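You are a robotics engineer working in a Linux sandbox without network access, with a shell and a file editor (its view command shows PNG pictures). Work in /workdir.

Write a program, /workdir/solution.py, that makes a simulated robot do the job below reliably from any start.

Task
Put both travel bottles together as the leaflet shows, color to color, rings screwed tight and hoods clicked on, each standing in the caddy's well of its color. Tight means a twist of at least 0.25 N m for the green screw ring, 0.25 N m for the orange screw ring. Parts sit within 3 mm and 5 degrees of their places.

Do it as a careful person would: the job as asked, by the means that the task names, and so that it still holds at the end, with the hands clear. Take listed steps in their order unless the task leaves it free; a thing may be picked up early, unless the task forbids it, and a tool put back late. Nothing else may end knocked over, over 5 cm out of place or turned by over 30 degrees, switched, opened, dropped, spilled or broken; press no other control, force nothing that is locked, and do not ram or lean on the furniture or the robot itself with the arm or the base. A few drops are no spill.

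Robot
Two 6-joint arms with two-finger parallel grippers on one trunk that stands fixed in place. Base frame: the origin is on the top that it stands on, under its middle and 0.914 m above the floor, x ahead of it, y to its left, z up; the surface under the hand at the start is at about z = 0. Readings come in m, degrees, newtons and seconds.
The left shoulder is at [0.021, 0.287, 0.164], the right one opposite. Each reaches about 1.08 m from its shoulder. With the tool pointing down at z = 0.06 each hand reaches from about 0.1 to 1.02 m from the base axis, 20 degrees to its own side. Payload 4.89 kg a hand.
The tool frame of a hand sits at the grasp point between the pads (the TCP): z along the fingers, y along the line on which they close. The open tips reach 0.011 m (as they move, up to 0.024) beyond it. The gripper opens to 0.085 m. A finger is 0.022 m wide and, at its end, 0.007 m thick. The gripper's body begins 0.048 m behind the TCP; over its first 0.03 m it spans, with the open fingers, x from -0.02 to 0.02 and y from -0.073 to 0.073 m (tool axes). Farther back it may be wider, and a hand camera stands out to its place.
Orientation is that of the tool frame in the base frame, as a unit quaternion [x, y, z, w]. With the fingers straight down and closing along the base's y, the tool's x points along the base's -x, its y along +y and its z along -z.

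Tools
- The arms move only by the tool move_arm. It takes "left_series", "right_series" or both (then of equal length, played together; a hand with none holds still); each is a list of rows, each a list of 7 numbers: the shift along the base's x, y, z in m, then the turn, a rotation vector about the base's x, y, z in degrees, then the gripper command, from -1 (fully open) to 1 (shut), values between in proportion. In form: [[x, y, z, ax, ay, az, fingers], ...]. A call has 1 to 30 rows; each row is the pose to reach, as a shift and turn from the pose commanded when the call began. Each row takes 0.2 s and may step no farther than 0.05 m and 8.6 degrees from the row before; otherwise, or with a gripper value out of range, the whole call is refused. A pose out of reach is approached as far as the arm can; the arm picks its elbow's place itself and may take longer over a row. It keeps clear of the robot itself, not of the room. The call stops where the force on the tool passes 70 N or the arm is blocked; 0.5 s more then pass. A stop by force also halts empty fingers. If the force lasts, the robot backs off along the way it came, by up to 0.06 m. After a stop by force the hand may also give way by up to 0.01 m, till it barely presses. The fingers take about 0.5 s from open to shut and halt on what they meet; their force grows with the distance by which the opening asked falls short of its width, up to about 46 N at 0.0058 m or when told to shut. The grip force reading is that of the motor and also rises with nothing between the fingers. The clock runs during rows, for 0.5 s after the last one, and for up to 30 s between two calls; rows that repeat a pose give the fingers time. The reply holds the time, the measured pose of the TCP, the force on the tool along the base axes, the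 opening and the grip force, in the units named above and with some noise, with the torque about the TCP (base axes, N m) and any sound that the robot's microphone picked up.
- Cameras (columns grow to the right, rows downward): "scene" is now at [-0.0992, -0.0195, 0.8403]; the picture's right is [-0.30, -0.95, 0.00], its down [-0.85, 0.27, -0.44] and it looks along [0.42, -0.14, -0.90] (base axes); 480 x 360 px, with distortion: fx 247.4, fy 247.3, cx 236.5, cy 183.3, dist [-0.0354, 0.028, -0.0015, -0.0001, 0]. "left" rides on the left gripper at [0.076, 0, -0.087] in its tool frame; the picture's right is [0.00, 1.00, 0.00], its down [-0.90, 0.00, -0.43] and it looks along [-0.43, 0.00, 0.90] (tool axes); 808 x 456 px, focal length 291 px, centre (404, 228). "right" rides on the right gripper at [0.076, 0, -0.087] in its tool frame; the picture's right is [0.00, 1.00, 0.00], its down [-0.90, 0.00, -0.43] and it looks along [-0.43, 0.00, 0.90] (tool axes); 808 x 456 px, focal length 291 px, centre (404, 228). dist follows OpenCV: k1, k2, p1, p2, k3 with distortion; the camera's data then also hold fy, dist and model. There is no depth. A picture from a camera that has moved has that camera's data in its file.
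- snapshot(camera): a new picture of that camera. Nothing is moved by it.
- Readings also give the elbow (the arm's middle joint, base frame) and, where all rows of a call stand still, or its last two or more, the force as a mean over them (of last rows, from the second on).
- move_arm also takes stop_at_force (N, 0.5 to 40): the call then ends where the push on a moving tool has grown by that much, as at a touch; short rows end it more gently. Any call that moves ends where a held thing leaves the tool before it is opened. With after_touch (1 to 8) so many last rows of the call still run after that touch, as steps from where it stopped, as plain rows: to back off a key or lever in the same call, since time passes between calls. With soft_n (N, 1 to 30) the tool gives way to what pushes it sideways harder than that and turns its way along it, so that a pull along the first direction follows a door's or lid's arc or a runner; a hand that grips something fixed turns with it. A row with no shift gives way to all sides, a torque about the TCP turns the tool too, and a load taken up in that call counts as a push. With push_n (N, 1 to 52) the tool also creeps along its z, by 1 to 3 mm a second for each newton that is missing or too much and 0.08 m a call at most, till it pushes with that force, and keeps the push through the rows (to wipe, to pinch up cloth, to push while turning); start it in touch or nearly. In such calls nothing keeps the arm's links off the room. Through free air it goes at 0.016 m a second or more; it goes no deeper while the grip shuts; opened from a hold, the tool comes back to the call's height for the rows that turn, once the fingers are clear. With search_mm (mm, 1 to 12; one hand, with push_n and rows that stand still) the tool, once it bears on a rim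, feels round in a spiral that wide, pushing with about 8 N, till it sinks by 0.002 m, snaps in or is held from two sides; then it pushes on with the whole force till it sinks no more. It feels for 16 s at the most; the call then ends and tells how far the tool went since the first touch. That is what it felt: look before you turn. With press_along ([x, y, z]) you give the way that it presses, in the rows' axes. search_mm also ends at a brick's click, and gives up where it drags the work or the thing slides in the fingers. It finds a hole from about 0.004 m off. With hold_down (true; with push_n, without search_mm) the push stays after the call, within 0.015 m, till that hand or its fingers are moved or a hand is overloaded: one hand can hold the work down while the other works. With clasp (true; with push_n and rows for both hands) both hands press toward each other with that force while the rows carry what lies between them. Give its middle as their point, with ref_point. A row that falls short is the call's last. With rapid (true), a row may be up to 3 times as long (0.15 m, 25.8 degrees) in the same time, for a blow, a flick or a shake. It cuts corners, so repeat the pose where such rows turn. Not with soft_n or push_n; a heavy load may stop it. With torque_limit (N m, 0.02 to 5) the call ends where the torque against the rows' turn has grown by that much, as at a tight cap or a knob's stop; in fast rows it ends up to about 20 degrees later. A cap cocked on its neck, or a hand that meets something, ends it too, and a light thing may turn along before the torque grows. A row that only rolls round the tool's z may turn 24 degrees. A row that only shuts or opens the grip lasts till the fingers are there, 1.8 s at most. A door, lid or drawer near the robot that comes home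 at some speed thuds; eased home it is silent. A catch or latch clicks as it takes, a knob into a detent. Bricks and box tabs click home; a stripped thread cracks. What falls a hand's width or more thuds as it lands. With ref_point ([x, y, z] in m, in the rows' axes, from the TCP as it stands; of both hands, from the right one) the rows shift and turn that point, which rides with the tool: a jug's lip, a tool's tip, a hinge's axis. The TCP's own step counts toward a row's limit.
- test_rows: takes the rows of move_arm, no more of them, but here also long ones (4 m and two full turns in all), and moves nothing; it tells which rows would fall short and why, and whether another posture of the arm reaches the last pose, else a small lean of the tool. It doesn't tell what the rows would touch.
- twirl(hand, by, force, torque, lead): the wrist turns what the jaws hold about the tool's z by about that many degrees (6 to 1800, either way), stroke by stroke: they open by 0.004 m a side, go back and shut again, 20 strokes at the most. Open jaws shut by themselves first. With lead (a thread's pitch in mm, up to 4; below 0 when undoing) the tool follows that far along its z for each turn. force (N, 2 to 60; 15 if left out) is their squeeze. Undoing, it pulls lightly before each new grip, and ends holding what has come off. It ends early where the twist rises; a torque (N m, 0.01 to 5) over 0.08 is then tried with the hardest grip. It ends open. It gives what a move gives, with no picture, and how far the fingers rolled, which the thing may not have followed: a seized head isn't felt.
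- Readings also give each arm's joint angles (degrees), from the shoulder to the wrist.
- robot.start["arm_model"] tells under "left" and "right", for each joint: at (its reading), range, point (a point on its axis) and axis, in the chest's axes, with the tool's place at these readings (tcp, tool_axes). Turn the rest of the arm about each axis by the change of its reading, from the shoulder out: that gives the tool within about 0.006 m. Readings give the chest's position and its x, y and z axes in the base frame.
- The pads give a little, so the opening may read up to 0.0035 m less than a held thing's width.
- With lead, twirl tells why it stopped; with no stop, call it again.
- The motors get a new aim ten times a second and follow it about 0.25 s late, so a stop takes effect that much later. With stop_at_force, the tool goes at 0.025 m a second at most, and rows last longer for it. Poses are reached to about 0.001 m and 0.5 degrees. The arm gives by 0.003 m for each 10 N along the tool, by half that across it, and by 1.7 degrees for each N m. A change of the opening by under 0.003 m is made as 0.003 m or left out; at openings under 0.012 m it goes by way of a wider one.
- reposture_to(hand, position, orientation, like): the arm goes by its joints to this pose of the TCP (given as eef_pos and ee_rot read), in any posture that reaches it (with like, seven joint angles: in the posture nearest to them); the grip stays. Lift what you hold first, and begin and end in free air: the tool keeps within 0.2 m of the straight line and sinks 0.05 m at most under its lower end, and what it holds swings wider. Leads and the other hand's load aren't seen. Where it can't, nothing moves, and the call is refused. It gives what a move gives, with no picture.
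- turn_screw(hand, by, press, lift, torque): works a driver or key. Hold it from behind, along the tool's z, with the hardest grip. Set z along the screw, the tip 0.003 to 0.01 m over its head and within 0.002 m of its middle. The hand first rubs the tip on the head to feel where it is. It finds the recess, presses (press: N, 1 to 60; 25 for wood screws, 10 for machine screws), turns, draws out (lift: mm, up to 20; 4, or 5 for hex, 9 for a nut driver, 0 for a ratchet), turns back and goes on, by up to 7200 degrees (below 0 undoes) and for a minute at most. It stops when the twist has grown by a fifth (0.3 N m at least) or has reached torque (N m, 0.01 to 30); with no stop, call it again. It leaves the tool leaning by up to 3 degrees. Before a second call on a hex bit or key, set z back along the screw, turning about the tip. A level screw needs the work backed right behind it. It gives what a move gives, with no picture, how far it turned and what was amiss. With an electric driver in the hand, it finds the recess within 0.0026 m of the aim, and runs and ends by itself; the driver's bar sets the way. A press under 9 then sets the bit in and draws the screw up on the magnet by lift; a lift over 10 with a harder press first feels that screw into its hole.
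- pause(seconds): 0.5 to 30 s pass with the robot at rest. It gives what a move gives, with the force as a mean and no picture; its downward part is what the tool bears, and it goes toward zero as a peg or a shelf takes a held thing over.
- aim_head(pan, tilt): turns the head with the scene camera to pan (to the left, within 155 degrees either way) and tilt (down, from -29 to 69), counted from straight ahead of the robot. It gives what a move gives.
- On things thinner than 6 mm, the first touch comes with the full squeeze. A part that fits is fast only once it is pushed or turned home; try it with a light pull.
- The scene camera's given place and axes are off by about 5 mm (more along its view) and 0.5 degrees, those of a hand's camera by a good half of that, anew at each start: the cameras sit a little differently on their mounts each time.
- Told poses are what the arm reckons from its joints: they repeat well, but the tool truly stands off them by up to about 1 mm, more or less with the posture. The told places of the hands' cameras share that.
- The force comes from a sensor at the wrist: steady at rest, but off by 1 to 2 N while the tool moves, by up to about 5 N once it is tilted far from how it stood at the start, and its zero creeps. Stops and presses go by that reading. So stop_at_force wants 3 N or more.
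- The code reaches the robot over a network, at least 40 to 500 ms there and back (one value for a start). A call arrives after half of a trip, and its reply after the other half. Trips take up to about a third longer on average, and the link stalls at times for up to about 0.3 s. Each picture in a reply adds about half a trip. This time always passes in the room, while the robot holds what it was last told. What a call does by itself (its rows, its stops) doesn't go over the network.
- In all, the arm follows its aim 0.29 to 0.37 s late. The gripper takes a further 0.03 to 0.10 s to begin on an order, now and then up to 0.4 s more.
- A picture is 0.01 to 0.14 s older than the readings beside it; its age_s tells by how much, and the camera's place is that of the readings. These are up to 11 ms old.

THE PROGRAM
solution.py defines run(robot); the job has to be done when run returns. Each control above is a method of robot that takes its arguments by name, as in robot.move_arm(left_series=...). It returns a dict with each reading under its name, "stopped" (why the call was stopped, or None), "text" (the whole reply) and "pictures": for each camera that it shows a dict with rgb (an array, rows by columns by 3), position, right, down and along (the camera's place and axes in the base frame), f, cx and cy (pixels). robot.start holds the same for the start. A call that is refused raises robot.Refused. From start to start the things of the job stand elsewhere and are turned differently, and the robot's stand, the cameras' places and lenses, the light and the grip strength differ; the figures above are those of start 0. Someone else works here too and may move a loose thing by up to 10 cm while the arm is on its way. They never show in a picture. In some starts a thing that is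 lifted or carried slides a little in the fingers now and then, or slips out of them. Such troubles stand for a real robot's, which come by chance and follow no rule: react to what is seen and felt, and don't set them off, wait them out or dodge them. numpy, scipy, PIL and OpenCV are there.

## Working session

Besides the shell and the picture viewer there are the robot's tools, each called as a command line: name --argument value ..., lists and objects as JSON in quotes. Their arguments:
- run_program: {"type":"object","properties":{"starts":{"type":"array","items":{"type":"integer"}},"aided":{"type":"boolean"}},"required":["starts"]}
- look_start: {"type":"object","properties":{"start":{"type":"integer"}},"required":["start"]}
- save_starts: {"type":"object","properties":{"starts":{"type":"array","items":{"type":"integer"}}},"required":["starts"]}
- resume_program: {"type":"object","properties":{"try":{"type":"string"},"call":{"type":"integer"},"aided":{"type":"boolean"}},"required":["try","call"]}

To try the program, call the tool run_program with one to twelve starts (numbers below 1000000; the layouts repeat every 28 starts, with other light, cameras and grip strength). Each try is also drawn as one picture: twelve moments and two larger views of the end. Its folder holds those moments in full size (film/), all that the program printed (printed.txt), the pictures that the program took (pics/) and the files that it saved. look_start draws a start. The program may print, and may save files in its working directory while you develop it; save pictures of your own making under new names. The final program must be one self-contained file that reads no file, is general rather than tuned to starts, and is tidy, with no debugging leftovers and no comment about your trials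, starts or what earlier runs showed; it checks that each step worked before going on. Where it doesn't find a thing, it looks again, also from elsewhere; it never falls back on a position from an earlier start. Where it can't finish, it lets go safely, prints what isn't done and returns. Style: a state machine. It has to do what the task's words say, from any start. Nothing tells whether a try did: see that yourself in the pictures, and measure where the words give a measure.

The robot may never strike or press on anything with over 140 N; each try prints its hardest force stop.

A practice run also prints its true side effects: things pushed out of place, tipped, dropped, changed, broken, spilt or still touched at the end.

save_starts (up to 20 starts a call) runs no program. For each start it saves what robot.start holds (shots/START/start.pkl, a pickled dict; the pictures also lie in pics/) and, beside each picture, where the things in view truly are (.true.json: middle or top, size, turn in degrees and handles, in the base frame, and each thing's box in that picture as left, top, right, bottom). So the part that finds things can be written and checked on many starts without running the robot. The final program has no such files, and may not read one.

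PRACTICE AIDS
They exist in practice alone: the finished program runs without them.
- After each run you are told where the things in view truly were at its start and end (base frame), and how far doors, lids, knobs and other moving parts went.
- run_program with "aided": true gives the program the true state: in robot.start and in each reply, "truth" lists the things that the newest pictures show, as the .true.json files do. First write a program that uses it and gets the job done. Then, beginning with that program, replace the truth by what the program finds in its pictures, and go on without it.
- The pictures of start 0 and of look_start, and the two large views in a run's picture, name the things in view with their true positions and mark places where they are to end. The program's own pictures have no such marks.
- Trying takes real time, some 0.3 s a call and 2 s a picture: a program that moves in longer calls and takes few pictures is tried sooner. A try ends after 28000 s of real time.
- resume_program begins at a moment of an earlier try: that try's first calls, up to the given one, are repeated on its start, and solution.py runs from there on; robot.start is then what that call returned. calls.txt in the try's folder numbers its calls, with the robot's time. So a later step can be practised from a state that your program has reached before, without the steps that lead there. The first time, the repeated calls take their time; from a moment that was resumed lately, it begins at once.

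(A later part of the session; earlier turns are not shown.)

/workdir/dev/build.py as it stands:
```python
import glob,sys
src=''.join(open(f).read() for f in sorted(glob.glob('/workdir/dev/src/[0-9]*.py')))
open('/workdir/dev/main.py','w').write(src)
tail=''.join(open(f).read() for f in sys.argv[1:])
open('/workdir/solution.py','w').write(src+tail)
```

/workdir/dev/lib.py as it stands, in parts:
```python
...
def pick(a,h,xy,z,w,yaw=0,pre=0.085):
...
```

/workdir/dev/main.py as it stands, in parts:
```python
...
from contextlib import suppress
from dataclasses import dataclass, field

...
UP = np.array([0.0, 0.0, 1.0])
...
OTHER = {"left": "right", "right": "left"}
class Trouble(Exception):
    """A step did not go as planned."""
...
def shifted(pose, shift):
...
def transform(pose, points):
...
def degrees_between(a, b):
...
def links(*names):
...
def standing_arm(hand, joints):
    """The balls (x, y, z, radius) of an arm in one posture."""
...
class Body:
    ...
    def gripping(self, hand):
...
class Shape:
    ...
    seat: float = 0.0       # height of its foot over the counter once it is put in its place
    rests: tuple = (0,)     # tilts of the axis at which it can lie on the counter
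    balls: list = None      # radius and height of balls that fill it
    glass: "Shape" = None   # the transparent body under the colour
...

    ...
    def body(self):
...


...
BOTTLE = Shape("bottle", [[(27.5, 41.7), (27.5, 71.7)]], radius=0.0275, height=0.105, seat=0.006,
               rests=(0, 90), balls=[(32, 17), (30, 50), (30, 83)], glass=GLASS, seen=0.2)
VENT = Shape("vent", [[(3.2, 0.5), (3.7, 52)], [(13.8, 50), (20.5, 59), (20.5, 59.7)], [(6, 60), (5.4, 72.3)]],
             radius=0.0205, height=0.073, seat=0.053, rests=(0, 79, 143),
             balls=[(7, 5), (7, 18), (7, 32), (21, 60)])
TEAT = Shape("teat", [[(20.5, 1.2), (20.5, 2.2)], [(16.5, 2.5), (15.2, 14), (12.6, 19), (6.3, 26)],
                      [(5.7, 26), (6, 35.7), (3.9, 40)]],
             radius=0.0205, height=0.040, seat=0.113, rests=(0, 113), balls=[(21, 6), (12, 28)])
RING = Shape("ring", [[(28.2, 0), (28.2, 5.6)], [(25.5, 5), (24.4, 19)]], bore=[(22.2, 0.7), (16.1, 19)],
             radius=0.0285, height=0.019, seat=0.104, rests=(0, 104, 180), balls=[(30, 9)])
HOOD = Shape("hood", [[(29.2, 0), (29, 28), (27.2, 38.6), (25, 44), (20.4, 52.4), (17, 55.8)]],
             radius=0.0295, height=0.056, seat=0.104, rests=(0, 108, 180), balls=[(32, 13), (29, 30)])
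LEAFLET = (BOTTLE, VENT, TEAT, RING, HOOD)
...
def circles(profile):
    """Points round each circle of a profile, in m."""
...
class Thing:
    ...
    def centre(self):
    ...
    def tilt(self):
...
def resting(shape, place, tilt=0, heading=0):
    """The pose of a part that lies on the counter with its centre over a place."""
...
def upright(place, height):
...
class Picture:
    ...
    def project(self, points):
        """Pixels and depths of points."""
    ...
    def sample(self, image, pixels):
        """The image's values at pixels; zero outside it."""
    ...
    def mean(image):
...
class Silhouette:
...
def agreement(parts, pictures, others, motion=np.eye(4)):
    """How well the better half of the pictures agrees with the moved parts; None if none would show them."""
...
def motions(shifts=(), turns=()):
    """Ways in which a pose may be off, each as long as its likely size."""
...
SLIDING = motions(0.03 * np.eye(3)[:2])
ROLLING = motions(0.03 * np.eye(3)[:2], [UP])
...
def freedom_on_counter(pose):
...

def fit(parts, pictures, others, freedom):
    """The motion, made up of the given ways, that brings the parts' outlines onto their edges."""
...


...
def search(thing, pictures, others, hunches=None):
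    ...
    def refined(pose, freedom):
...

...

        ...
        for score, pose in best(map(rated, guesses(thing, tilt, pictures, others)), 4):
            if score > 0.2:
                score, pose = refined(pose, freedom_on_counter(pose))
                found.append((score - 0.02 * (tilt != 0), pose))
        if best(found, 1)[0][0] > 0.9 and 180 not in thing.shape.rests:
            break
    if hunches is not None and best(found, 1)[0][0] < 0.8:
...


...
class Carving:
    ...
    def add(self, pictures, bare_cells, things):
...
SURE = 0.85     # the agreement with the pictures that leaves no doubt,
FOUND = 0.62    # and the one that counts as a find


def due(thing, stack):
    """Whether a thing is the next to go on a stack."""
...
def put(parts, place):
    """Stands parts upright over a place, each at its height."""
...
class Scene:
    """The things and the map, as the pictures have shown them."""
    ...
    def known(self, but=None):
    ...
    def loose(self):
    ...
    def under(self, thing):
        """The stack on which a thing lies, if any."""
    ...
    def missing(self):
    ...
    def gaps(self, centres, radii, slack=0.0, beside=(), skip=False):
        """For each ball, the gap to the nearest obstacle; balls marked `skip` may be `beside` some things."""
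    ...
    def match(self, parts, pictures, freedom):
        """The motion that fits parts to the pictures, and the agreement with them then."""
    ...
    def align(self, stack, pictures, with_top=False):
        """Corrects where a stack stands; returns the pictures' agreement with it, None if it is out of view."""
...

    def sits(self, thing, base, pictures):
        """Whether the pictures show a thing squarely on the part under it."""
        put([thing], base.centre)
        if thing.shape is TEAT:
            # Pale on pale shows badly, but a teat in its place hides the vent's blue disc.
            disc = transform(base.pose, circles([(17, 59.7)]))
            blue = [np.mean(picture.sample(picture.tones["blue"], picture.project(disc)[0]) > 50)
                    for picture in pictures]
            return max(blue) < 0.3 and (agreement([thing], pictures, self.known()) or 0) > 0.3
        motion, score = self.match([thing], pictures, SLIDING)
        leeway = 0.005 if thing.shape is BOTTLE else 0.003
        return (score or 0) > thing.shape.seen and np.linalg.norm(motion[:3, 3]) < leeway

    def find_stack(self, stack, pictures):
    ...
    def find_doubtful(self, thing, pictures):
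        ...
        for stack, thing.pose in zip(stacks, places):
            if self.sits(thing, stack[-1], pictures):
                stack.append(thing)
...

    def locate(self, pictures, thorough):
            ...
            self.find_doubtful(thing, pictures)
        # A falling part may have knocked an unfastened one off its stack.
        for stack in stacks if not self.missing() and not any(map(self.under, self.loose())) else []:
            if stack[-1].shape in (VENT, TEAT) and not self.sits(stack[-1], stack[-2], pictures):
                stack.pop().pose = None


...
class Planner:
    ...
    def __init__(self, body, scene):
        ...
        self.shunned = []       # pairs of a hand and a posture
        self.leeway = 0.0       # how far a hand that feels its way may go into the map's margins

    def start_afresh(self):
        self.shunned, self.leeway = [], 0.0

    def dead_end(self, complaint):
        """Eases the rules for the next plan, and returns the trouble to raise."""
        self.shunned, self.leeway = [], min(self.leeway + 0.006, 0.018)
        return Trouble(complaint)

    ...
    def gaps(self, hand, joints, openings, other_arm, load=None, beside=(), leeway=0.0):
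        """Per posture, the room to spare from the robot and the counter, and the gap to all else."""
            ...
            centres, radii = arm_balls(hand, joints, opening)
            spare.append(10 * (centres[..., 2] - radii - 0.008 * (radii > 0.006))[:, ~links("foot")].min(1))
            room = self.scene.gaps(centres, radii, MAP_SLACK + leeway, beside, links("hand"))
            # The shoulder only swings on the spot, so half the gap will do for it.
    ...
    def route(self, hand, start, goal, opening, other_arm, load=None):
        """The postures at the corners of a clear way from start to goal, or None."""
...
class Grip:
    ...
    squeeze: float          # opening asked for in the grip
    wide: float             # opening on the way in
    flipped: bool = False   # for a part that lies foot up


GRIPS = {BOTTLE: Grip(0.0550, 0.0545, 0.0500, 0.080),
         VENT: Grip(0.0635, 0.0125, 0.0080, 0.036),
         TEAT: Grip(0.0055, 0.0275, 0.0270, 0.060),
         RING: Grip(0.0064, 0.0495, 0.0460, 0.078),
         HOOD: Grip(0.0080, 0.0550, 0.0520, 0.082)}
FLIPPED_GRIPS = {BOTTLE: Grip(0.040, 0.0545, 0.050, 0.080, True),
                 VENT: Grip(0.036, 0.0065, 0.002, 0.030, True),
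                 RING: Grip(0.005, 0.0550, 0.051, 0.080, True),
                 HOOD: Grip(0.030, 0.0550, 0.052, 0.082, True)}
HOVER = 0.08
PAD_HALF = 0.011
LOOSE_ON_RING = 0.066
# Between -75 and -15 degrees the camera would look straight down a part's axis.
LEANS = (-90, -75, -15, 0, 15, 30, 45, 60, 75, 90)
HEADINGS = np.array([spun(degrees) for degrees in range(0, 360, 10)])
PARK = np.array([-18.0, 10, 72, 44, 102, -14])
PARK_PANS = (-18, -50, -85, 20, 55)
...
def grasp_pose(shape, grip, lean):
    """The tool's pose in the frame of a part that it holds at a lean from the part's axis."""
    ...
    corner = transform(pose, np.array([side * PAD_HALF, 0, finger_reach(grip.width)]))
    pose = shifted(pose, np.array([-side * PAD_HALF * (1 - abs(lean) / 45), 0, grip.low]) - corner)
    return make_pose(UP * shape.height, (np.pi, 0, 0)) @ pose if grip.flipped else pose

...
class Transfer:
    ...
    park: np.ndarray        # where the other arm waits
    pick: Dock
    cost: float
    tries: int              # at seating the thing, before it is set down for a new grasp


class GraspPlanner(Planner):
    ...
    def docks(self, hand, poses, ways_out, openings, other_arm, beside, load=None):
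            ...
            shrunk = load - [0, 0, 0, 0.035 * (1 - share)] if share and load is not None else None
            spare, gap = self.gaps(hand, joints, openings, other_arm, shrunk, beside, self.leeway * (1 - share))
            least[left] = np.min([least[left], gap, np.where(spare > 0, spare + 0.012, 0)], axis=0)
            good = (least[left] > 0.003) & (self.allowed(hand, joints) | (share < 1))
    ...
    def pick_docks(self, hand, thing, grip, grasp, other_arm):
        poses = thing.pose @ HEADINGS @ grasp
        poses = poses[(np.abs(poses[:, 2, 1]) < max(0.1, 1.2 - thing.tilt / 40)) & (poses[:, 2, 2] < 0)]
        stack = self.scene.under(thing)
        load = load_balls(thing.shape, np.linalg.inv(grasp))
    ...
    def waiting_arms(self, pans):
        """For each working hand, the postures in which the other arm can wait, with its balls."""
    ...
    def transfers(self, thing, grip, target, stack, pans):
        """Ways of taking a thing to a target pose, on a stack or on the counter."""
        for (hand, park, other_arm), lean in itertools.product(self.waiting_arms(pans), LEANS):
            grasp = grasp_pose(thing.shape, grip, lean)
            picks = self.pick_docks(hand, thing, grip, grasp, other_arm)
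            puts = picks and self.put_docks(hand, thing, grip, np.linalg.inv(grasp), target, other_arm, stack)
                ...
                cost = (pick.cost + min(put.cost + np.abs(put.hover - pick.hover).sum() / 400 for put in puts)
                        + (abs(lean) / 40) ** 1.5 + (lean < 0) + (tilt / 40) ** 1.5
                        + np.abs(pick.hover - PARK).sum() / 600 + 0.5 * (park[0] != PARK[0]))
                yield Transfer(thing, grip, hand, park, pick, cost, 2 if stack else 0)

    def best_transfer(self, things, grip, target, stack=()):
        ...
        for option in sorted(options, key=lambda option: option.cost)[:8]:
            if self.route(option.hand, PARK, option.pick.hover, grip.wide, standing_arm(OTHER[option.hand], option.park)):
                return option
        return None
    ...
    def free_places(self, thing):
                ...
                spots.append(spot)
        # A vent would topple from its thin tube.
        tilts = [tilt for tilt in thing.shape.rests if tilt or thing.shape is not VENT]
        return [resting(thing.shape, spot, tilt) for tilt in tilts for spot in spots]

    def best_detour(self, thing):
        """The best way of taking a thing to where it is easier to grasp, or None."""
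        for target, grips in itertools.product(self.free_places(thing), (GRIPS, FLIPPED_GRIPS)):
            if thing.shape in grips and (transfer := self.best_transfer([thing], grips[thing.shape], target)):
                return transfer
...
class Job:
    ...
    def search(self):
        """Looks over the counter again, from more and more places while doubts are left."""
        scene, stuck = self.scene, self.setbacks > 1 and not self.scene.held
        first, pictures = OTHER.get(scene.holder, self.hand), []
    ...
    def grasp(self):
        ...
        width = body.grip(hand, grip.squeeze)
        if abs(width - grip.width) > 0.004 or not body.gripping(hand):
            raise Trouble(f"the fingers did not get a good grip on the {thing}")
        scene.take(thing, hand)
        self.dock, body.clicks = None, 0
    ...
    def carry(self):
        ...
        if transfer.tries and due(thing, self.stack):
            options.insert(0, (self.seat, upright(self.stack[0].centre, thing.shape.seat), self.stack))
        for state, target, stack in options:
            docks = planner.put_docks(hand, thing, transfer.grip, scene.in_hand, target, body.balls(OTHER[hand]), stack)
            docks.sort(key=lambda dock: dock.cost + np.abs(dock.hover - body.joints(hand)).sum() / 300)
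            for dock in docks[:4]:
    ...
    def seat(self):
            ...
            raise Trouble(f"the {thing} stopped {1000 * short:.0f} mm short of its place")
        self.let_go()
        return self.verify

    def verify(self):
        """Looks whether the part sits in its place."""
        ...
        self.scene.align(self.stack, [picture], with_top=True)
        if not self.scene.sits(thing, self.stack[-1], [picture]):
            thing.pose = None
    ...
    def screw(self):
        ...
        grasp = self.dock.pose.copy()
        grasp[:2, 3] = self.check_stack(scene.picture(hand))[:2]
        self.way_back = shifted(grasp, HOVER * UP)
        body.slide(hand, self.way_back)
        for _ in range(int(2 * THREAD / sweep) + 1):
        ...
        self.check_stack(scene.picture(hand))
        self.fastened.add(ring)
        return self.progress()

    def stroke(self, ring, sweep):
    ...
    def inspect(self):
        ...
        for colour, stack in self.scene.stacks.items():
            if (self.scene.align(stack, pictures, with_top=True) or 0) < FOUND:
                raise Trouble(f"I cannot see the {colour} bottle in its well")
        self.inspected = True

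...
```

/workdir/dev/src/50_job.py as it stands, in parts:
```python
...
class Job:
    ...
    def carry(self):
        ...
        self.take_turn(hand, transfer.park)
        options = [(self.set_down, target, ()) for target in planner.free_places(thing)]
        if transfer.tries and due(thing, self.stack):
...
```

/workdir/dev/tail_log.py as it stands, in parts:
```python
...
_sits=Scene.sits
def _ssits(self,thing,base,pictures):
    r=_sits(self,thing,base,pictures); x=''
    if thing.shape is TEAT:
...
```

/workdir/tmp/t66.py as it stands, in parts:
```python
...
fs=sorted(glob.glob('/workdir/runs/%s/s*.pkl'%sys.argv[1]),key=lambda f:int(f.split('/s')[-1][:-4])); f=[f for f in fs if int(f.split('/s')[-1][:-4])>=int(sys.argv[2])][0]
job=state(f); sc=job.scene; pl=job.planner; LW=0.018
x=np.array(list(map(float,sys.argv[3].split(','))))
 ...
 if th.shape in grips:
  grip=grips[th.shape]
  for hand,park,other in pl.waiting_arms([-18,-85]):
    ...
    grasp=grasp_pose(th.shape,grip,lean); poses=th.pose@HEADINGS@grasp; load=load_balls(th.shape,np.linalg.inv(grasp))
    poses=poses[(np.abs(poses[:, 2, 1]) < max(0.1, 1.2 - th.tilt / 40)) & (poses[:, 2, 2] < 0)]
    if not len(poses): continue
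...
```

```bash
cd /workdir && tail -n 32 runs/027_start29/log.txt | cut -c1-150; cat runs/027_start29/printed.txt | tail -8; cat tmp/t59.py; cat dev/drops.py | head -30
```

```text
   #681 t1303 r n8 [7.1 328.5 -11.7]  -> 682.0 -6.6 360.3 F 0.6 -2.5 -1.0 Tz 0.09 w 85.3 g 0 q6 -147
   sits blue vent True 
   sits blue vent True 
   #683 t1311 r n21 [-199.5 -442.6 23.7]  -> 482.3 -450.0 384.1 F -2.3 0.3 0.0 Tz 0.05 w 85.3 g 0 q6 -22
   #684 t1312 r n2 [-20.7 -13.0 4.7]  -> 461.5 -463.1 389.2 F -2.6 0.1 0.2 Tz 0.02 w 85.3 g 0 q6 -14
   #685 t1315 l n7 [74.0 254.4 -14.5]  -> 536.3 716.0 374.1 F -0.8 -1.0 -0.1 Tz -0.05 w 85.3 g 0 q6 -12
   #687 t1319 l n12 [-251.9 -150.7 -8.1]  -> 283.8 566.2 366.2 F -0.4 -0.1 0.3 Tz 0.01 w 85.3 g 0 q6 -111
   #689 t1324 l n13 [412.2 -294.9 6.3]  -> 695.6 272.2 372.9 F -0.6 0.2 0.0 Tz 0.00 w 85.3 g 0 q6 -134
   #691 t1326 l n6 [-35.1 -235.1 -11.9]  -> 660.0 37.1 361.3 F -0.1 0.4 0.0 Tz -0.01 w 85.3 g 0 q6 -150
   sits blue vent True 
   sits blue vent True 
CHOOSE #692 real 1864
APPROACH #692 real 1868
   grey teat 261.2 210.7 12.0 tilt 113 left lean 90 tries 0  park -18.0 cost 5.5
   #693 t1345 l n20 [-398.2 173.7 -146.8]  -> 262.2 210.1 213.6 F -0.6 0.0 0.5 Tz -0.01 w 60.5 g 0 q6 -2
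   #694 t1346 l n3 [0.1 0.0 -109.9]  -> 262.7 210.1 104.1 F -0.7 -0.6 0.5 Tz -0.03 w 60.5 g 0 q6 -2
   pic 276 #695
   fit  grey teat dof 3 score 0.98 moved -0.3 -0.0 0.0 foot -0.3 -0.1 0.0 tilt 113.0 ERR -0.1 0.7 0.0 tilt 112 yaw -132.0
GRASP #695 real 1886
   #696 t1348 l n1 [-0.4 0.0 -0.0]  -> 262.6 210.1 104.2 F -0.7 -0.6 0.6 Tz -0.03 w 60.5 g 0 q6 -2
   #697 t1352 l n17 [-0.1 0.0 -80.0] {'stop_at_force': 6.0} -> 262.5 209.9 24.0 F -0.6 -0.4 0.7 Tz -0.03 w 60.5 g 0 q6 -2
   pic 277 #698
   fit  grey teat dof 3 score 0.86 moved -0.3 -0.0 0.0 foot -0.3 -0.1 0.0 tilt 113.0 ERR -0.4 0.6 0.0 tilt 112 yaw -132.0
   #699 t1353 l n1 [-0.4 0.0 0.0] {'stop_at_force': 6.0} -> 262.4 209.9 24.1 F -0.7 -0.2 0.6 Tz -0.01 w 60.5 g 0 q6 -2
   #700 t1355 l n2 [0.0 0.0 0.0]  -> 261.9 209.7 25.8 F -1.0 -0.7 9.1 Tz -0.09 w 30.0 g 0 q6 -2
TROUBLE the fingers did not get a good grip on the grey teat
FINISH #700 real 1896
RECOVER #700 real 1896
   #701 t1356 l n6 [0.1 0.2 79.6]  -> 261.6 209.7 38.0 F -0.6 -0.3 0.6 Tz -0.03 w 26.5 g 5 q6 -2 stopped in row 2 (left hand): the held thing left the
   #702 t1358 l n4 [143.6 2.0 81.8]  -> 405.3 211.5 120.0 F -0.4 -0.5 -0.3 Tz 0.01 w 26.5 g 4 q6 -22
   #703 t1359 l n4 [10.3 83.9 132.5]  -> 415.9 295.7 252.2 F -0.9 -0.9 -0.5 Tz -0.05 w 26.5 g 4 q6 -22
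   #704 t1361 l n5 [45.9 166.9 136.7]  -> 461.2 462.8 389.1 F -1.5 -1.0 0.4 Tz -0.10 w 26.5 g 4 q6 -14
Setback: the orange bottle is not where it was.
Setback: the right arm was stopped on its way: dev drop.
Setback: the left arm was stopped on its way: dev drop.
Setback: the left arm was stopped on its way: dev drop.
Setback: the fingers did not get a good grip on the grey teat.
Setback: the fingers did not get a good grip on the grey teat.
Not done for the green bottle: put in the teat, put in the ring, put in the hood.
Not done for the orange bottle: put in the teat, put in the ring, put in the hood.
import sys; sys.path.insert(0,'/workdir/dev')
from st import *
for f in sys.argv[1:]:
    job=state(f)
    for k in range(4):
      t0=time.time()
      try:
        r=job.choose(); t=job.transfer; print(r.__name__,t.thing,t.hand,'lean %.0f'%degrees_between(-t.pick.pose[:3,2],t.thing.pose[:3,2]),t.tries,t.cost,'%.0fs'%(time.time()-t0)); break
      except Trouble as e: print(e,'%.0fs'%(time.time()-t0))
"""Each drop: the part, where it was lost, its true rest, and what the program found."""
import sys,pickle,glob,re,numpy as np
for run in sorted(sum((glob.glob('/workdir/runs/%s*'%a) for a in sys.argv[1:]),[])):
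    L=open(run+'/log.txt').read().splitlines(); part=None; pic=0; pos=''
    for i,l in enumerate(L):
        if l.startswith('APPROACH'): part=L[i+1].split()[:2]
        if l.startswith('   pic'): pic=int(l.split()[1])
        if l.startswith('   #'): pos=' '.join(l.split('-> ')[1].split()[:3])
        if l.startswith('TROUBLE') and re.search('dev drop|left the tool|slipped',l):
            found=[x for x in L[i:i+120] if x.startswith('   search '+' '.join(part))][:1]
            key={'bottle':part[0]+' travel','ring':part[0]+' screw','hood':part[0]+' bottle hood'}.get(part[1],part[1]); T={}
            for n in range(pic+1,pic+7):
                try: d=pickle.load(open(run+'/p%03d.pkl'%n,'rb'))
                except Exception: break
                for t in d['truth'] or []:
                    if key in t['name'] and 'centre' in t and (part[1] not in('vent','teat') or t.get('tilt',0)>3): T[tuple(np.round(t['centre'],2))]=(t['centre'],t.get('tilt'))
            print(run[14:],'dev' if 'dev' in l else 'NAT','lift ' if 'way out' in l else 'carry',part[1],'at',pos,'| true',*[('%s %s'%(np.round(1000*np.array(c)).astype(int),t)) for c,t in list(T.values())[-2:]],'| found',found[0].split(part[1])[1] if found else '')
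```

```bash
cd /workdir && cp -r dev/src tmp/src_before_028 && cat > tmp/e1.py <<'EOF'
import sys; sys.path.insert(0,'/workdir/dev'); from ed import sub
sub('00_head.py','from dataclasses import dataclass, field','from dataclasses import dataclass, field, replace')
# parts
sub('15_parts.py','''    rests: tuple = (0,)     # tilts of the axis at which it can lie on the counter
''','''    rests: tuple = ()       # tilts of the axis at which it can lie on the counter,
    releases: tuple = ()    # and at which it may be let go there, the most useful first
''')
sub('15_parts.py','rests=(0, 90), balls=','rests=(0, 90), releases=(0, 10, 90), balls=')
sub('15_parts.py','rests=(0, 79, 143),','rests=(0, 74, 140), releases=(74, 140),')
sub('15_parts.py','rests=(0, 113), balls','rests=(0, 113), releases=(0, 20, 40, 113),\n             balls')
sub('15_parts.py','rests=(0, 104, 180), balls','rests=(0, 104, 180), releases=(0, 30, 60),\n             balls')
sub('15_parts.py','rests=(0, 108, 180), balls','rests=(0, 108, 180), releases=(0, 15, 30, 108),\n             balls')
# find
sub('30_find.py','''            if score > 0.2:
                score, pose = refined(pose, freedom_on_counter(pose))
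''','''            if score > 0.2:
                score, pose = refined(pose, freedom_on_counter(pose))
                if tilt % 180:
                    score, pose = refined(pose, rocking(pose))
''')
sub('30_find.py','''def fit(parts''','''def rocking(pose):
    """The freedom of a lying part that may have one end on something flat."""
    return np.vstack([ROLLING, motions([0.001 * UP], [0.03 * np.cross(UP, pose[:3, 2])])])


def fit(parts''')
# scene
sub('35_scene.py','''    def sits(self, thing, base, pictures):
        """Whether the pictures show a thing squarely on the part under it."""
        put([thing], base.centre)
        if thing.shape is TEAT:
            # Pale on pale shows badly, but a teat in its place hides the vent's blue disc.
            disc = transform(base.pose, circles([(17, 59.7)]))
            blue = [np.mean(picture.sample(picture.tones["blue"], picture.project(disc)[0]) > 50)
                    for picture in pictures]
            return max(blue) < 0.3 and (agreement([thing], pictures, self.known()) or 0) > 0.3
        motion, score = self.match([thing], pictures, SLIDING)
        leeway = 0.005 if thing.shape is BOTTLE else 0.003
        return (score or 0) > thing.shape.seen and np.linalg.norm(motion[:3, 3]) < leeway
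''','''    def sits(self, thing, base, pictures, least):
        """Whether the pictures show a thing squarely on the part under it."""
        def shows(colour, profile):
            points = transform(upright(base.centre, thing.shape.seat), circles(profile))
            return max(np.mean(picture.sample(picture.tones[colour], picture.project(points)[0]) > 50)
                       for picture in pictures)

        put([thing], base.centre)
        # A teat on a pale bottle and a hood on its ring are told by what they hide.
        if thing.shape is TEAT:
            return shows("blue", VENT_DISC) < 0.3 and (agreement([thing], pictures, self.known()) or 0) > 0.3
        if thing.shape is HOOD and shows(thing.colour, TEAT_TIP) < 0.6:
            return False
        motion, score = self.match([thing], pictures, SLIDING)
        leeway = 0.005 if thing.shape is BOTTLE else 0.003
        return (score or 0) > least and np.linalg.norm(motion[:3, 3]) < leeway
''')
sub('35_scene.py','''FOUND = 0.62    # and the one that counts as a find
''','''FOUND = 0.62    # and the one that counts as a find
VENT_DISC = [(17, -0.3)]            # the circles that a teat hides, from its foot,
TEAT_TIP = [(9, 31), (4, 47)]       # and those that a hood hides
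''')
sub('35_scene.py','if self.sits(thing, stack[-1], pictures):','if self.sits(thing, stack[-1], pictures, SURE):')
sub('35_scene.py','''        # A falling part may have knocked an unfastened one off its stack.
        for stack in stacks if not self.missing() and not any(map(self.under, self.loose())) else []:
            if stack[-1].shape in (VENT, TEAT) and not self.sits(stack[-1], stack[-2], pictures):
                stack.pop().pose = None
''','''        # A falling part may have knocked another one off its stack.
        for stack in stacks if not self.missing() and not any(map(self.under, self.loose())) else []:
            if len(stack) > 2 and not self.sits(stack[-1], stack[-2], pictures, FOUND):
                stack.pop().pose = None
''')
# plan
sub('40_plan.py','''        self.leeway = 0.0       # how far a hand that feels its way may go into the map's margins

    def start_afresh(self):
        self.shunned, self.leeway = [], 0.0
''','''        self.daring = 0         # from 0 to 3: how tight a fit the hand may feel its way into

    def start_afresh(self):
        self.shunned, self.daring = [], 0
''')
sub('40_plan.py','self.shunned, self.leeway = [], min(self.leeway + 0.006, 0.018)','self.shunned, self.daring = [], min(self.daring + 1, 3)')
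sub('40_plan.py','''            spare.append(10 * (centres[..., 2] - radii - 0.008 * (radii > 0.006))[:, ~links("foot")].min(1))
''','''            heights = centres[..., 2] - radii - np.where(radii > 0.006, 0.008, 0.0035)
            spare.append(10 * heights[:, ~links("foot")].min(1))
''')
# grasp
sub('45_grasp.py','''    wide: float             # opening on the way in
''','''    wide: float             # opening on the way in
    deep: float             # how far the tips pass the axis when they come from the side
''')
sub('45_grasp.py','''GRIPS = {BOTTLE: Grip(0.0550, 0.0545, 0.0500, 0.080),
         VENT: Grip(0.0635, 0.0125, 0.0080, 0.036),
         TEAT: Grip(0.0055, 0.0275, 0.0270, 0.060),
         RING: Grip(0.0064, 0.0495, 0.0460, 0.078),
         HOOD: Grip(0.0080, 0.0550, 0.0520, 0.082)}
FLIPPED_GRIPS = {BOTTLE: Grip(0.040, 0.0545, 0.050, 0.080, True),
                 VENT: Grip(0.036, 0.0065, 0.002, 0.030, True),
                 RING: Grip(0.005, 0.0550, 0.051, 0.080, True),
                 HOOD: Grip(0.030, 0.0550, 0.052, 0.082, True)}
''','''GRIPS = {BOTTLE: Grip(0.0550, 0.0545, 0.0500, 0.080, 0.011),
         VENT: Grip(0.0635, 0.0125, 0.0080, 0.036, 0.008),
         TEAT: Grip(0.0055, 0.0275, 0.0270, 0.060, 0.003),
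         RING: Grip(0.0064, 0.0495, 0.0460, 0.078, 0.011),
         HOOD: Grip(0.0080, 0.0550, 0.0520, 0.082, 0.011)}
FLIPPED_GRIPS = {BOTTLE: Grip(0.040, 0.0545, 0.050, 0.080, 0.011, True),
                 VENT: Grip(0.034, 0.0065, 0.002, 0.030, 0.003, True),
                 RING: Grip(0.005, 0.0550, 0.051, 0.080, 0.011, True),
                 HOOD: Grip(0.030, 0.0550, 0.052, 0.082, 0.011, True)}
''')
sub('45_grasp.py','''# Between -75 and -15 degrees the camera would look straight down a part's axis.
LEANS = (-90, -75, -15, 0, 15, 30, 45, 60, 75, 90)
''','''LEANS = (-90, -75, -15, 0, 15, 30, 45, 60, 75, 90)
BLIND_LEANS = (-60, -45, -30)   # here the camera looks straight down a part's axis
''')
sub('45_grasp.py','''    pose = shifted(pose, np.array([-side * PAD_HALF * (1 - abs(lean) / 45), 0, grip.low]) - corner)
''','''    across = side * np.interp(abs(lean), [0, 45, 90], [-PAD_HALF, 0, grip.deep])
    pose = shifted(pose, np.array([across, 0, grip.low]) - corner)
''')
sub('45_grasp.py','''    pick: Dock
    cost: float
''','''    pick: Dock
    target: np.ndarray
    cost: float
''')
sub('45_grasp.py','''            spare, gap = self.gaps(hand, joints, openings, other_arm, shrunk, beside, self.leeway * (1 - share))
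''','''            leeway = 0.006 * self.daring * (1 - share)
            spare, gap = self.gaps(hand, joints, openings, other_arm, shrunk, beside, leeway)
''')
sub('45_grasp.py','''        poses = poses[(np.abs(poses[:, 2, 1]) < max(0.1, 1.2 - thing.tilt / 40)) & (poses[:, 2, 2] < 0)]
''','''        level = np.abs(poses[:, 2, 1]) < max(0.1 + 0.14 * self.daring, 1.2 - thing.tilt / 40)
        poses = poses[level & (poses[:, 2, 2] < 0)]
''')
sub('45_grasp.py','''        for (hand, park, other_arm), lean in itertools.product(self.waiting_arms(pans), LEANS):
            grasp = grasp_pose(thing.shape, grip, lean)
            picks =''','''        leans = LEANS if stack and not self.daring else LEANS + BLIND_LEANS
        if self.daring > 1:
            grip = replace(grip, wide=(grip.wide + grip.width) / 2)
        for (hand, park, other_arm), lean in itertools.product(self.waiting_arms(pans), leans):
            grasp = grasp_pose(thing.shape, grip, lean)
            picks =''')
sub('45_grasp.py','''                        + (abs(lean) / 40) ** 1.5 + (lean < 0) + (tilt / 40) ** 1.5
''','''                        + (abs(lean) / 40) ** 1.5 + (lean < 0) + 2 * (lean in BLIND_LEANS)
                        + (tilt / 40) ** 1.5 + 5 * abs(pick.pose[2, 1])
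''')
sub('45_grasp.py','yield Transfer(thing, grip, hand, park, pick, cost,','yield Transfer(thing, grip, hand, park, pick, target, cost,')
sub('45_grasp.py','''            if self.route(option.hand, PARK, option.pick.hover, grip.wide, standing_arm(OTHER[option.hand], option.park)):
''','''            other_arm = standing_arm(OTHER[option.hand], option.park)
            if self.route(option.hand, PARK, option.pick.hover, option.grip.wide, other_arm):
''')
sub('45_grasp.py','''        # A vent would topple from its thin tube.
        tilts = [tilt for tilt in thing.shape.rests if tilt or thing.shape is not VENT]
        return [resting(thing.shape, spot, tilt) for tilt in tilts for spot in spots]
''','''        return [resting(thing.shape, spot, tilt) for tilt in thing.shape.releases for spot in spots]
''')
sub('45_grasp.py','''        for target, grips in itertools.product(self.free_places(thing), (GRIPS, FLIPPED_GRIPS)):
''','''        targets = [target for target in self.free_places(thing)
                   if degrees_between(target[:3, 2], UP) < thing.tilt - 20
                   or np.linalg.norm(target[:3, 3] - thing.pose[:3, 3]) > 0.12]
        for target, grips in itertools.product(targets, (GRIPS, FLIPPED_GRIPS)):
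''')
# job
sub('50_job.py','self.setbacks > 1 and not self.scene.held','self.setbacks % 3 == 2 and not self.scene.held')
sub('50_job.py','''        if abs(width - grip.width) > 0.004 or not body.gripping(hand):
''','''        if abs(width - grip.width) > 0.004 or not body.gripping(hand):
            body.grip(hand, grip.wide)
''')
sub('50_job.py','''            options.insert(0, (self.seat, upright(self.stack[0].centre, thing.shape.seat), self.stack))
''','''            options.insert(0, (self.seat, upright(self.stack[0].centre, thing.shape.seat), self.stack))
        elif not scene.under(Thing(thing.shape, thing.colour, transfer.target)):
            options.insert(0, (self.set_down, transfer.target, ()))
''')
sub('50_job.py','if not self.scene.sits(thing, self.stack[-1], [picture]):','if not self.scene.sits(thing, self.stack[-1], [picture], thing.shape.seen):')
sub('50_job.py','''        self.let_go()
        self.dock = None
        self.setbacks += 1
''','''        self.let_go()
        self.dock = self.transfer.thing.pose = None
        self.setbacks += 1
''')
sub('50_job.py','''        self.check_stack(scene.picture(hand))
        self.fastened.add(hood)
''','''        body.clicks = 0
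        self.fastened.add(hood)
        self.check_stack(scene.picture(hand))
''')
sub('50_job.py','''        self.check_stack(scene.picture(hand))
        self.fastened.add(ring)
''','''        self.fastened.add(ring)
        self.check_stack(scene.picture(hand))
''')
sub('50_job.py','''            if (self.scene.align(stack, pictures, with_top=True) or 0) < FOUND:
                raise Trouble(f"I cannot see the {colour} bottle in its well")
''','''            if ((self.scene.align(stack, pictures, with_top=True) or 0) < FOUND
                    or not self.scene.sits(stack[-1], stack[-2], pictures, SURE)):
                raise Trouble(f"I cannot see the {colour} bottle whole in its well")
''')
EOF
python3 tmp/e1.py && sed -i 's/def _ssits(self,thing,base,pictures):/def _ssits(self,thing,base,pictures,least):/; s/r=_sits(self,thing,base,pictures); x/r=_sits(self,thing,base,pictures,least); x/' dev/tail_log.py && python3 dev/build.py dev/tail_log.py && grep -n "leeway" dev/main.py | head -20; grep -n "TROUBLE.*no clear grasp" runs/027*/log.txt | cut -d: -f1 | uniq -c
```

```text
1117:        leeway = 0.005 if thing.shape is BOTTLE else 0.003
1118:        return (score or 0) > least and np.linalg.norm(motion[:3, 3]) < leeway
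1215:    def gaps(self, hand, joints, openings, other_arm, load=None, beside=(), leeway=0.0):
1222:            room = self.scene.gaps(centres, radii, MAP_SLACK + leeway, beside, links("hand"))
1228:            gaps += [self.scene.gaps(points, load[:, 3], leeway, beside, True).min(1),
1398:            leeway = 0.006 * self.daring * (1 - share)
1399:            spare, gap = self.gaps(hand, joints, openings, other_arm, shrunk, beside, leeway)
      1 runs/027_start28/log.txt
      1 runs/027_start32/log.txt
     11 runs/027_start35/log.txt
     10 runs/027_start36/log.txt
      6 runs/027_start39/log.txt
```

```bash
cd /workdir && cat > tmp/e2.py <<'EOF'
import sys; sys.path.insert(0,'/workdir/dev'); from ed import sub
sub('45_grasp.py','''    target: np.ndarray
    cost: float
''','''    spots: list             # the pose in which the thing is to be set down, unless it goes on a stack
    cost: float
''')
sub('45_grasp.py','yield Transfer(thing, grip, hand, park, pick, target, cost,','yield Transfer(thing, grip, hand, park, pick, [] if stack else [target], cost,')
sub('50_job.py','''        elif not scene.under(Thing(thing.shape, thing.colour, transfer.target)):
            options.insert(0, (self.set_down, transfer.target, ()))
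''','')
sub('50_job.py','for target in planner.free_places(thing)]','for target in transfer.spots + planner.free_places(thing)]')
EOF
python3 tmp/e2.py && python3 dev/build.py dev/tail_log.py
cat > tmp/t71.py <<'EOF'
import sys; sys.path.insert(0,'/workdir/dev')
from st import *
out=[]
for run in sorted(glob.glob('/workdir/runs/02[567]_*')):
    run=run.split('/')[-1]; L=open('/workdir/runs/%s/log.txt'%run).read().splitlines()
    for i,l in enumerate(L):
        if l.startswith('VERIFY') and any('hood' in x and 'sits' in x for x in L[i:i+6]):
            n=int([x for x in L[i:i+3] if x.startswith('   pic')][0].split()[1]); p,sc=loadp(run,n)
            c=[x for x in L[i:i+6] if 'sits' in x][0].split()[1]; st=sc.stacks[c]; Scene.align(sc,st,[p],True)
            pts=transform(upright(st[0].centre,HOOD.seat),circles(TEAT_TIP))
            out.append(round(float(np.mean(p.sample(p.tones[c],p.project(pts)[0])>50)),2))
print(sorted(out))
EOF
export OMP_NUM_THREADS=1; python3 tmp/t71.py
for r in 28 29 31 32 33 35 36 39; do echo "== $r"; grep -n "no clear grasp\|^SET_DOWN" -B0 runs/027_start$r/log.txt | head -2 | tr '\n' ' '; grep -B12 -m1 "no clear grasp" runs/027_start$r/log.txt | grep CHOOSE | tail -1; grep -A1 "^APPROACH" runs/027_start$r/log.txt | grep -B1 "tries 0" | grep APPROACH | head -3 | tr '\n' ' '; echo; done
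```

```text
[0.67, 0.94, 0.96, 0.97, 0.97, 1.0, 1.0, 1.0, 1.0, 1.0, 1.0, 1.0, 1.0, 1.0, 1.0, 1.0, 1.0, 1.0, 1.0, 1.0, 1.0, 1.0, 1.0, 1.0, 1.0, 1.0, 1.0, 1.0, 1.0, 1.0, 1.0, 1.0, 1.0, 1.0, 1.0, 1.0, 1.0, 1.0, 1.0, 1.0, 1.0, 1.0, 1.0, 1.0, 1.0, 1.0, 1.0, 1.0, 1.0, 1.0, 1.0]
== 28
161:SET_DOWN #154 real 476 -- CHOOSE #822 real 2423
APPROACH #140 real 429 APPROACH #173 real 532 APPROACH #295 real 860 
== 29
357:SET_DOWN #268 real 714 -- APPROACH #257 real 680 APPROACH #315 real 844 APPROACH #364 real 990 
== 31
591:SET_DOWN #445 real 1351 -- APPROACH #387 real 1191 APPROACH #433 real 1311 APPROACH #519 real 1553 
== 32
341:TROUBLE I find no clear grasp for a vent -- CHOOSE #307 real 869
APPROACH #189 real 563 APPROACH #209 real 613 APPROACH #259 real 741 
== 33
121:SET_DOWN #133 real 471 -- APPROACH #121 real 427 APPROACH #193 real 658 APPROACH #733 real 2221 
== 35
253:TROUBLE I find no clear grasp for a teat -- CHOOSE #168 real 500

== 36
105:TROUBLE I find no clear grasp for a bottle -- CHOOSE #106 real 339

== 39
182:TROUBLE I find no clear grasp for a vent -- CHOOSE #132 real 423
APPROACH #272 real 811 
```

```bash
cd /workdir && sed -i 's/shows(thing.colour, TEAT_TIP) < 0.6/shows(thing.colour, TEAT_TIP) < 0.4/' dev/src/35_scene.py && python3 dev/build.py dev/tail_log.py && cat > tmp/t59.py <<'EOF'
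import sys; sys.path.insert(0,'/workdir/dev')
from st import *
for a in sys.argv[1:]:
    run,n=a.split(':'); f='/workdir/runs/%s/s%03d.pkl'%(run if '_' in run else '027_start'+run,int(n))
    job=state(f); s=a
    for k in range(4):
      t0=time.time()
      try:
        r=job.choose(); t=job.transfer
        print(s,r.__name__,t.thing,'tilt %.0f'%t.thing.tilt,t.hand,'F'*t.grip.flipped,'lean %.0f'%degrees_between(-t.pick.pose[:3,2],t.thing.pose[:3,2]),'tool %.0f roll %.2f'%(degrees_between(-t.pick.pose[:3,2],UP),t.pick.pose[2,1]),'to',[(int(round(degrees_between(x[:3,2],UP))),x[:2,3].round(2)) for x in t.spots],'cost %.1f'%t.cost,'%.0fs'%(time.time()-t0),flush=True); break
      except Trouble as e: s+=' dead(%.0fs)'%(time.time()-t0)
    else: print(s)
EOF
export OMP_NUM_THREADS=1; (python3 tmp/t59.py 28:140 28:173 28:295 28:822 29:257 29:315 31:387 31:433 31:519 > tmp/o1.txt 2>&1 & python3 tmp/t59.py 32:189 32:307 33:121 33:193 33:733 35:168 36:106 39:132 > tmp/o2.txt 2>&1; wait); cat tmp/o1.txt tmp/o2.txt
```

```text
28:140 approach grey teat tilt 0 right  lean 30 tool 30 roll 0.00 to [(0, array([0.26, 0.39]))] cost 6.2 8s
28:173 approach green bottle tilt 90 right  lean 90 tool 0 roll 0.00 to [(10, array([ 0.34, -0.15]))] cost 9.8 5s
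28:295 approach blue vent tilt 143 left F lean 165 tool 22 roll -0.00 to [(140, array([0.3 , 0.12]))] cost 1.1 8s
28:822 dead(11s) dead(13s) dead(15s) dead(21s)
29:257 approach grey teat tilt 113 left  lean 90 tool 23 roll 0.00 to [(40, array([0.25, 0.21]))] cost 9.2 6s
29:315 approach grey teat tilt 113 left  lean 75 tool 38 roll 0.00 to [] cost 8.0 2s
31:387 approach green hood tilt 180 right F lean 165 tool 15 roll -0.00 to [(108, array([ 0.23, -0.33]))] cost 1.6 29s
31:433 approach green hood tilt 180 right F lean 165 tool 15 roll -0.00 to [(108, array([ 0.23, -0.33]))] cost 1.6 30s
31:519 approach orange hood tilt 108 left F lean 150 tool 42 roll -0.00 to [(108, array([ 0.26, -0.39]))] cost 3.1 22s
32:189 approach blue vent tilt 79 right F lean 90 tool 11 roll -0.00 to [(74, array([ 0.43, -0.39]))] cost 8.2 2s
32:307 approach blue vent tilt 79 right F lean 90 tool 11 roll -0.00 to [(74, array([ 0.43, -0.39]))] cost 8.8 2s
33:121 approach green bottle tilt 90 right F lean 90 tool 0 roll 0.00 to [(10, array([0.25, 0.06]))] cost 8.5 5s
33:193 approach orange bottle tilt 90 right F lean 135 tool 45 roll 0.00 to [(90, array([ 0.39, -0.09]))] cost 6.7 13s
33:733 approach green hood tilt 180 right F lean 165 tool 15 roll -0.00 to [(108, array([ 0.23, -0.33]))] cost 2.0 21s
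35:168 dead(4s) dead(6s) dead(6s) dead(7s)
36:106 dead(10s) dead(12s) approach orange bottle tilt 90 right  lean 60 tool 36 roll 0.34 to [] cost 7.1 2s
39:132 approach blue vent tilt 79 left F lean 90 tool 11 roll 0.00 to [(74, array([0.22, 0.21]))] cost 8.4 1s
```

```bash
cd /workdir && export OMP_NUM_THREADS=1; grep -m2 "search grey teat" runs/027_start35/log.txt; sed -i 's/^job=state(f); sc=job.scene; pl=job.planner; LW=0.018/job=state(f); sc=job.scene; pl=job.planner; LW=0.018; from dataclasses import replace/; s/^  grip=grips\[th.shape\]/  grip=grips[th.shape]; grip=replace(grip,wide=(grip.wide+grip.width)\/2)/; s/max(0.1, 1.2 - th.tilt/max(0.52, 1.2 - th.tilt/' tmp/t66.py; python3 - <<'EOF'
import sys; sys.path.insert(0,'/workdir/dev')
from st import *
job=state('/workdir/runs/027_start35/s168.pkl')
for t in job.scene.loose(): print(t,t.centre.round(3),t.tilt.round(),t.pose[:3,2].round(2))
EOF
grep -n "pic " runs/027_start35/log.txt | tail -1; cat tmp/t64.py | head -20
```

```text
   search grey teat  0.93 384.4 -187.9 11.9 tilt 113
green hood [ 0.183 -0.228  0.028] 0.0 [0. 0. 1.]
orange hood [ 0.277 -0.253  0.028] 0.0 [0. 0. 1.]
green ring [ 0.015 -0.29   0.01 ] 0.0 [0. 0. 1.]
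orange ring [0.253 0.105 0.01 ] 0.0 [0. 0. 1.]
grey teat [ 0.384 -0.188  0.012] 113.0 [-0.79 -0.47 -0.39]
249:   pic 58 #168
import sys; sys.path.insert(0,'/workdir/dev')
from st import *
run=sys.argv[1]; x=np.array(list(map(float,sys.argv[2].split(',')))); ims=[]
for n in range(int(sys.argv[3]),int(sys.argv[4])+1):
    p,sc=loadp(run,n); px,d=p.project(x)
    if d>0.1 and 30<px[0]<778 and 20<px[1]<436:
        k=d/0.45*3; M=np.array([[k,0,170-k*px[0]],[0,k,140-k*px[1]]])
        im=cv2.warpAffine(np.clip(p.rgb*1.2,0,255).astype(np.uint8),M,(340,280),flags=cv2.INTER_CUBIC); cv2.putText(im,'%d %s'%(n,p.pose[:3,3].round(2)),(30,18),0,0.45,(255,255,0),1); ims.append(im)
mont(ims[:15],5,1,out='/workdir/tmp/m.png')
```

```bash
cd /workdir && export OMP_NUM_THREADS=1; python3 tmp/t66.py 027_start35 168 0.384,-0.188; python3 tmp/t64.py 027_start35 0.384,-0.188,0.02 59 72; cat tmp/t63.py
```

```text
s168.pkl grey teat [ 0.384 -0.188  0.012] 113.0 [-0.79 -0.47 -0.39]
   -4 r p-85  lean 90 up tooltilt 25 spare [12 46 52 59 63] hand [-1  2  1  3 12] load [-1  2  1  3 12]
   -4 r p-85  lean -90 up tooltilt 25 spare [12 46 52 59 63] hand [-1  2  1  3 12] load [-1  2  1  3 12]
   -4 r p-18  lean 90 up tooltilt 25 spare [12 46 52 59 63] hand [-1  2  1  3 12] load [-1  2  1  3 12]
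   -4 r p-18  lean -90 up tooltilt 25 spare [12 46 52 59 63] hand [-1  2  1  3 12] load [-1  2  1  3 12]
   -4 l p-85  lean 90 up tooltilt 25 spare [12 45 45 45 45] hand [-1  2  1  3 12] load [-1  2  1  3 12]
   -4 l p-85  lean -90 up tooltilt 25 spare [12 45 45 45 45] hand [-1  2  1  3 12] load [-1  2  1  3 12]
   -4 l p-18  lean 90 up tooltilt 25 spare [12 24 23 19 18] hand [-1  2  1  3 12] load [-1  2  1  3 12]
import sys; sys.path.insert(0,'/workdir/dev')
from st import *
ims=[]
for f in sys.argv[1:]:
    job=state(f); sc=job.scene; im,U=heightmap(sc,3); cv2.putText(im,f[-20:],(40,18),0,0.6,(255,255,255),2); ims.append(im)
mont(ims,len(ims),1,out='/workdir/tmp/m.png')
```

View /workdir/tmp/m.png

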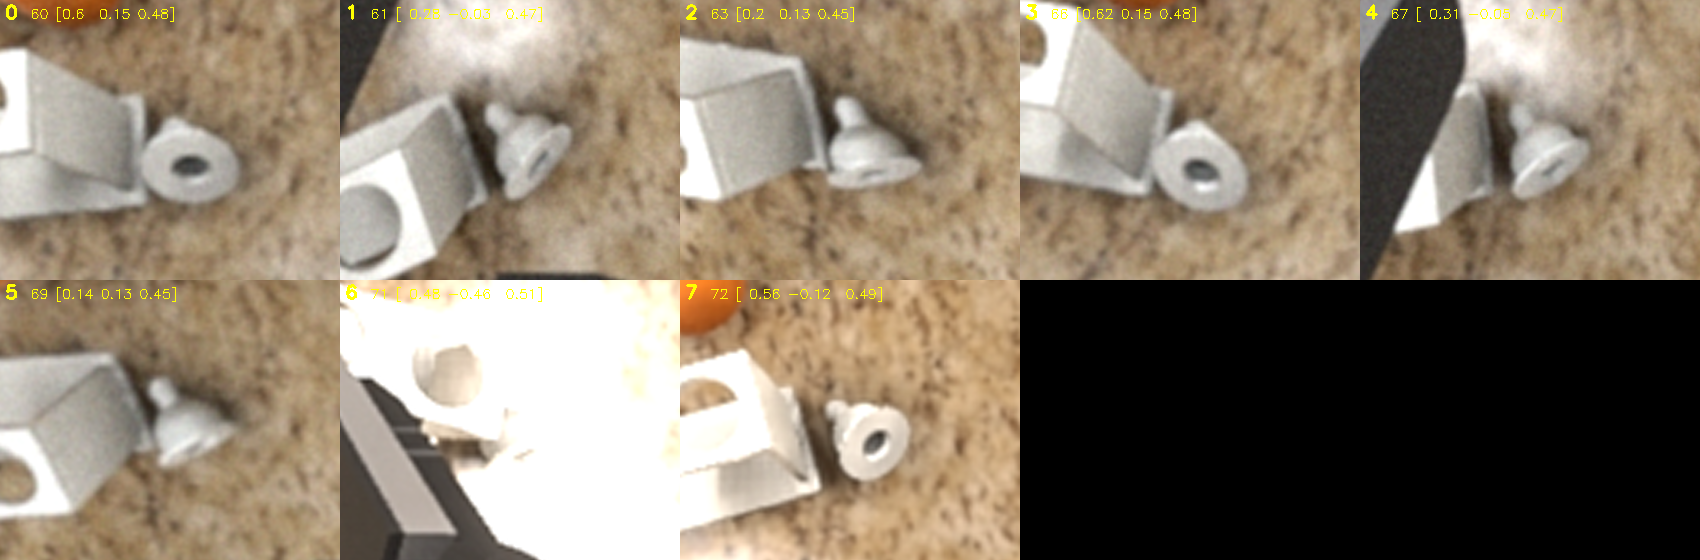

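```bash
cd /workdir && python3 dev/build.py dev/tail_log.py dev/tail_drop.py && python3 -c "import ast;ast.parse(open('solution.py').read())"
```

```text
(no output)
```

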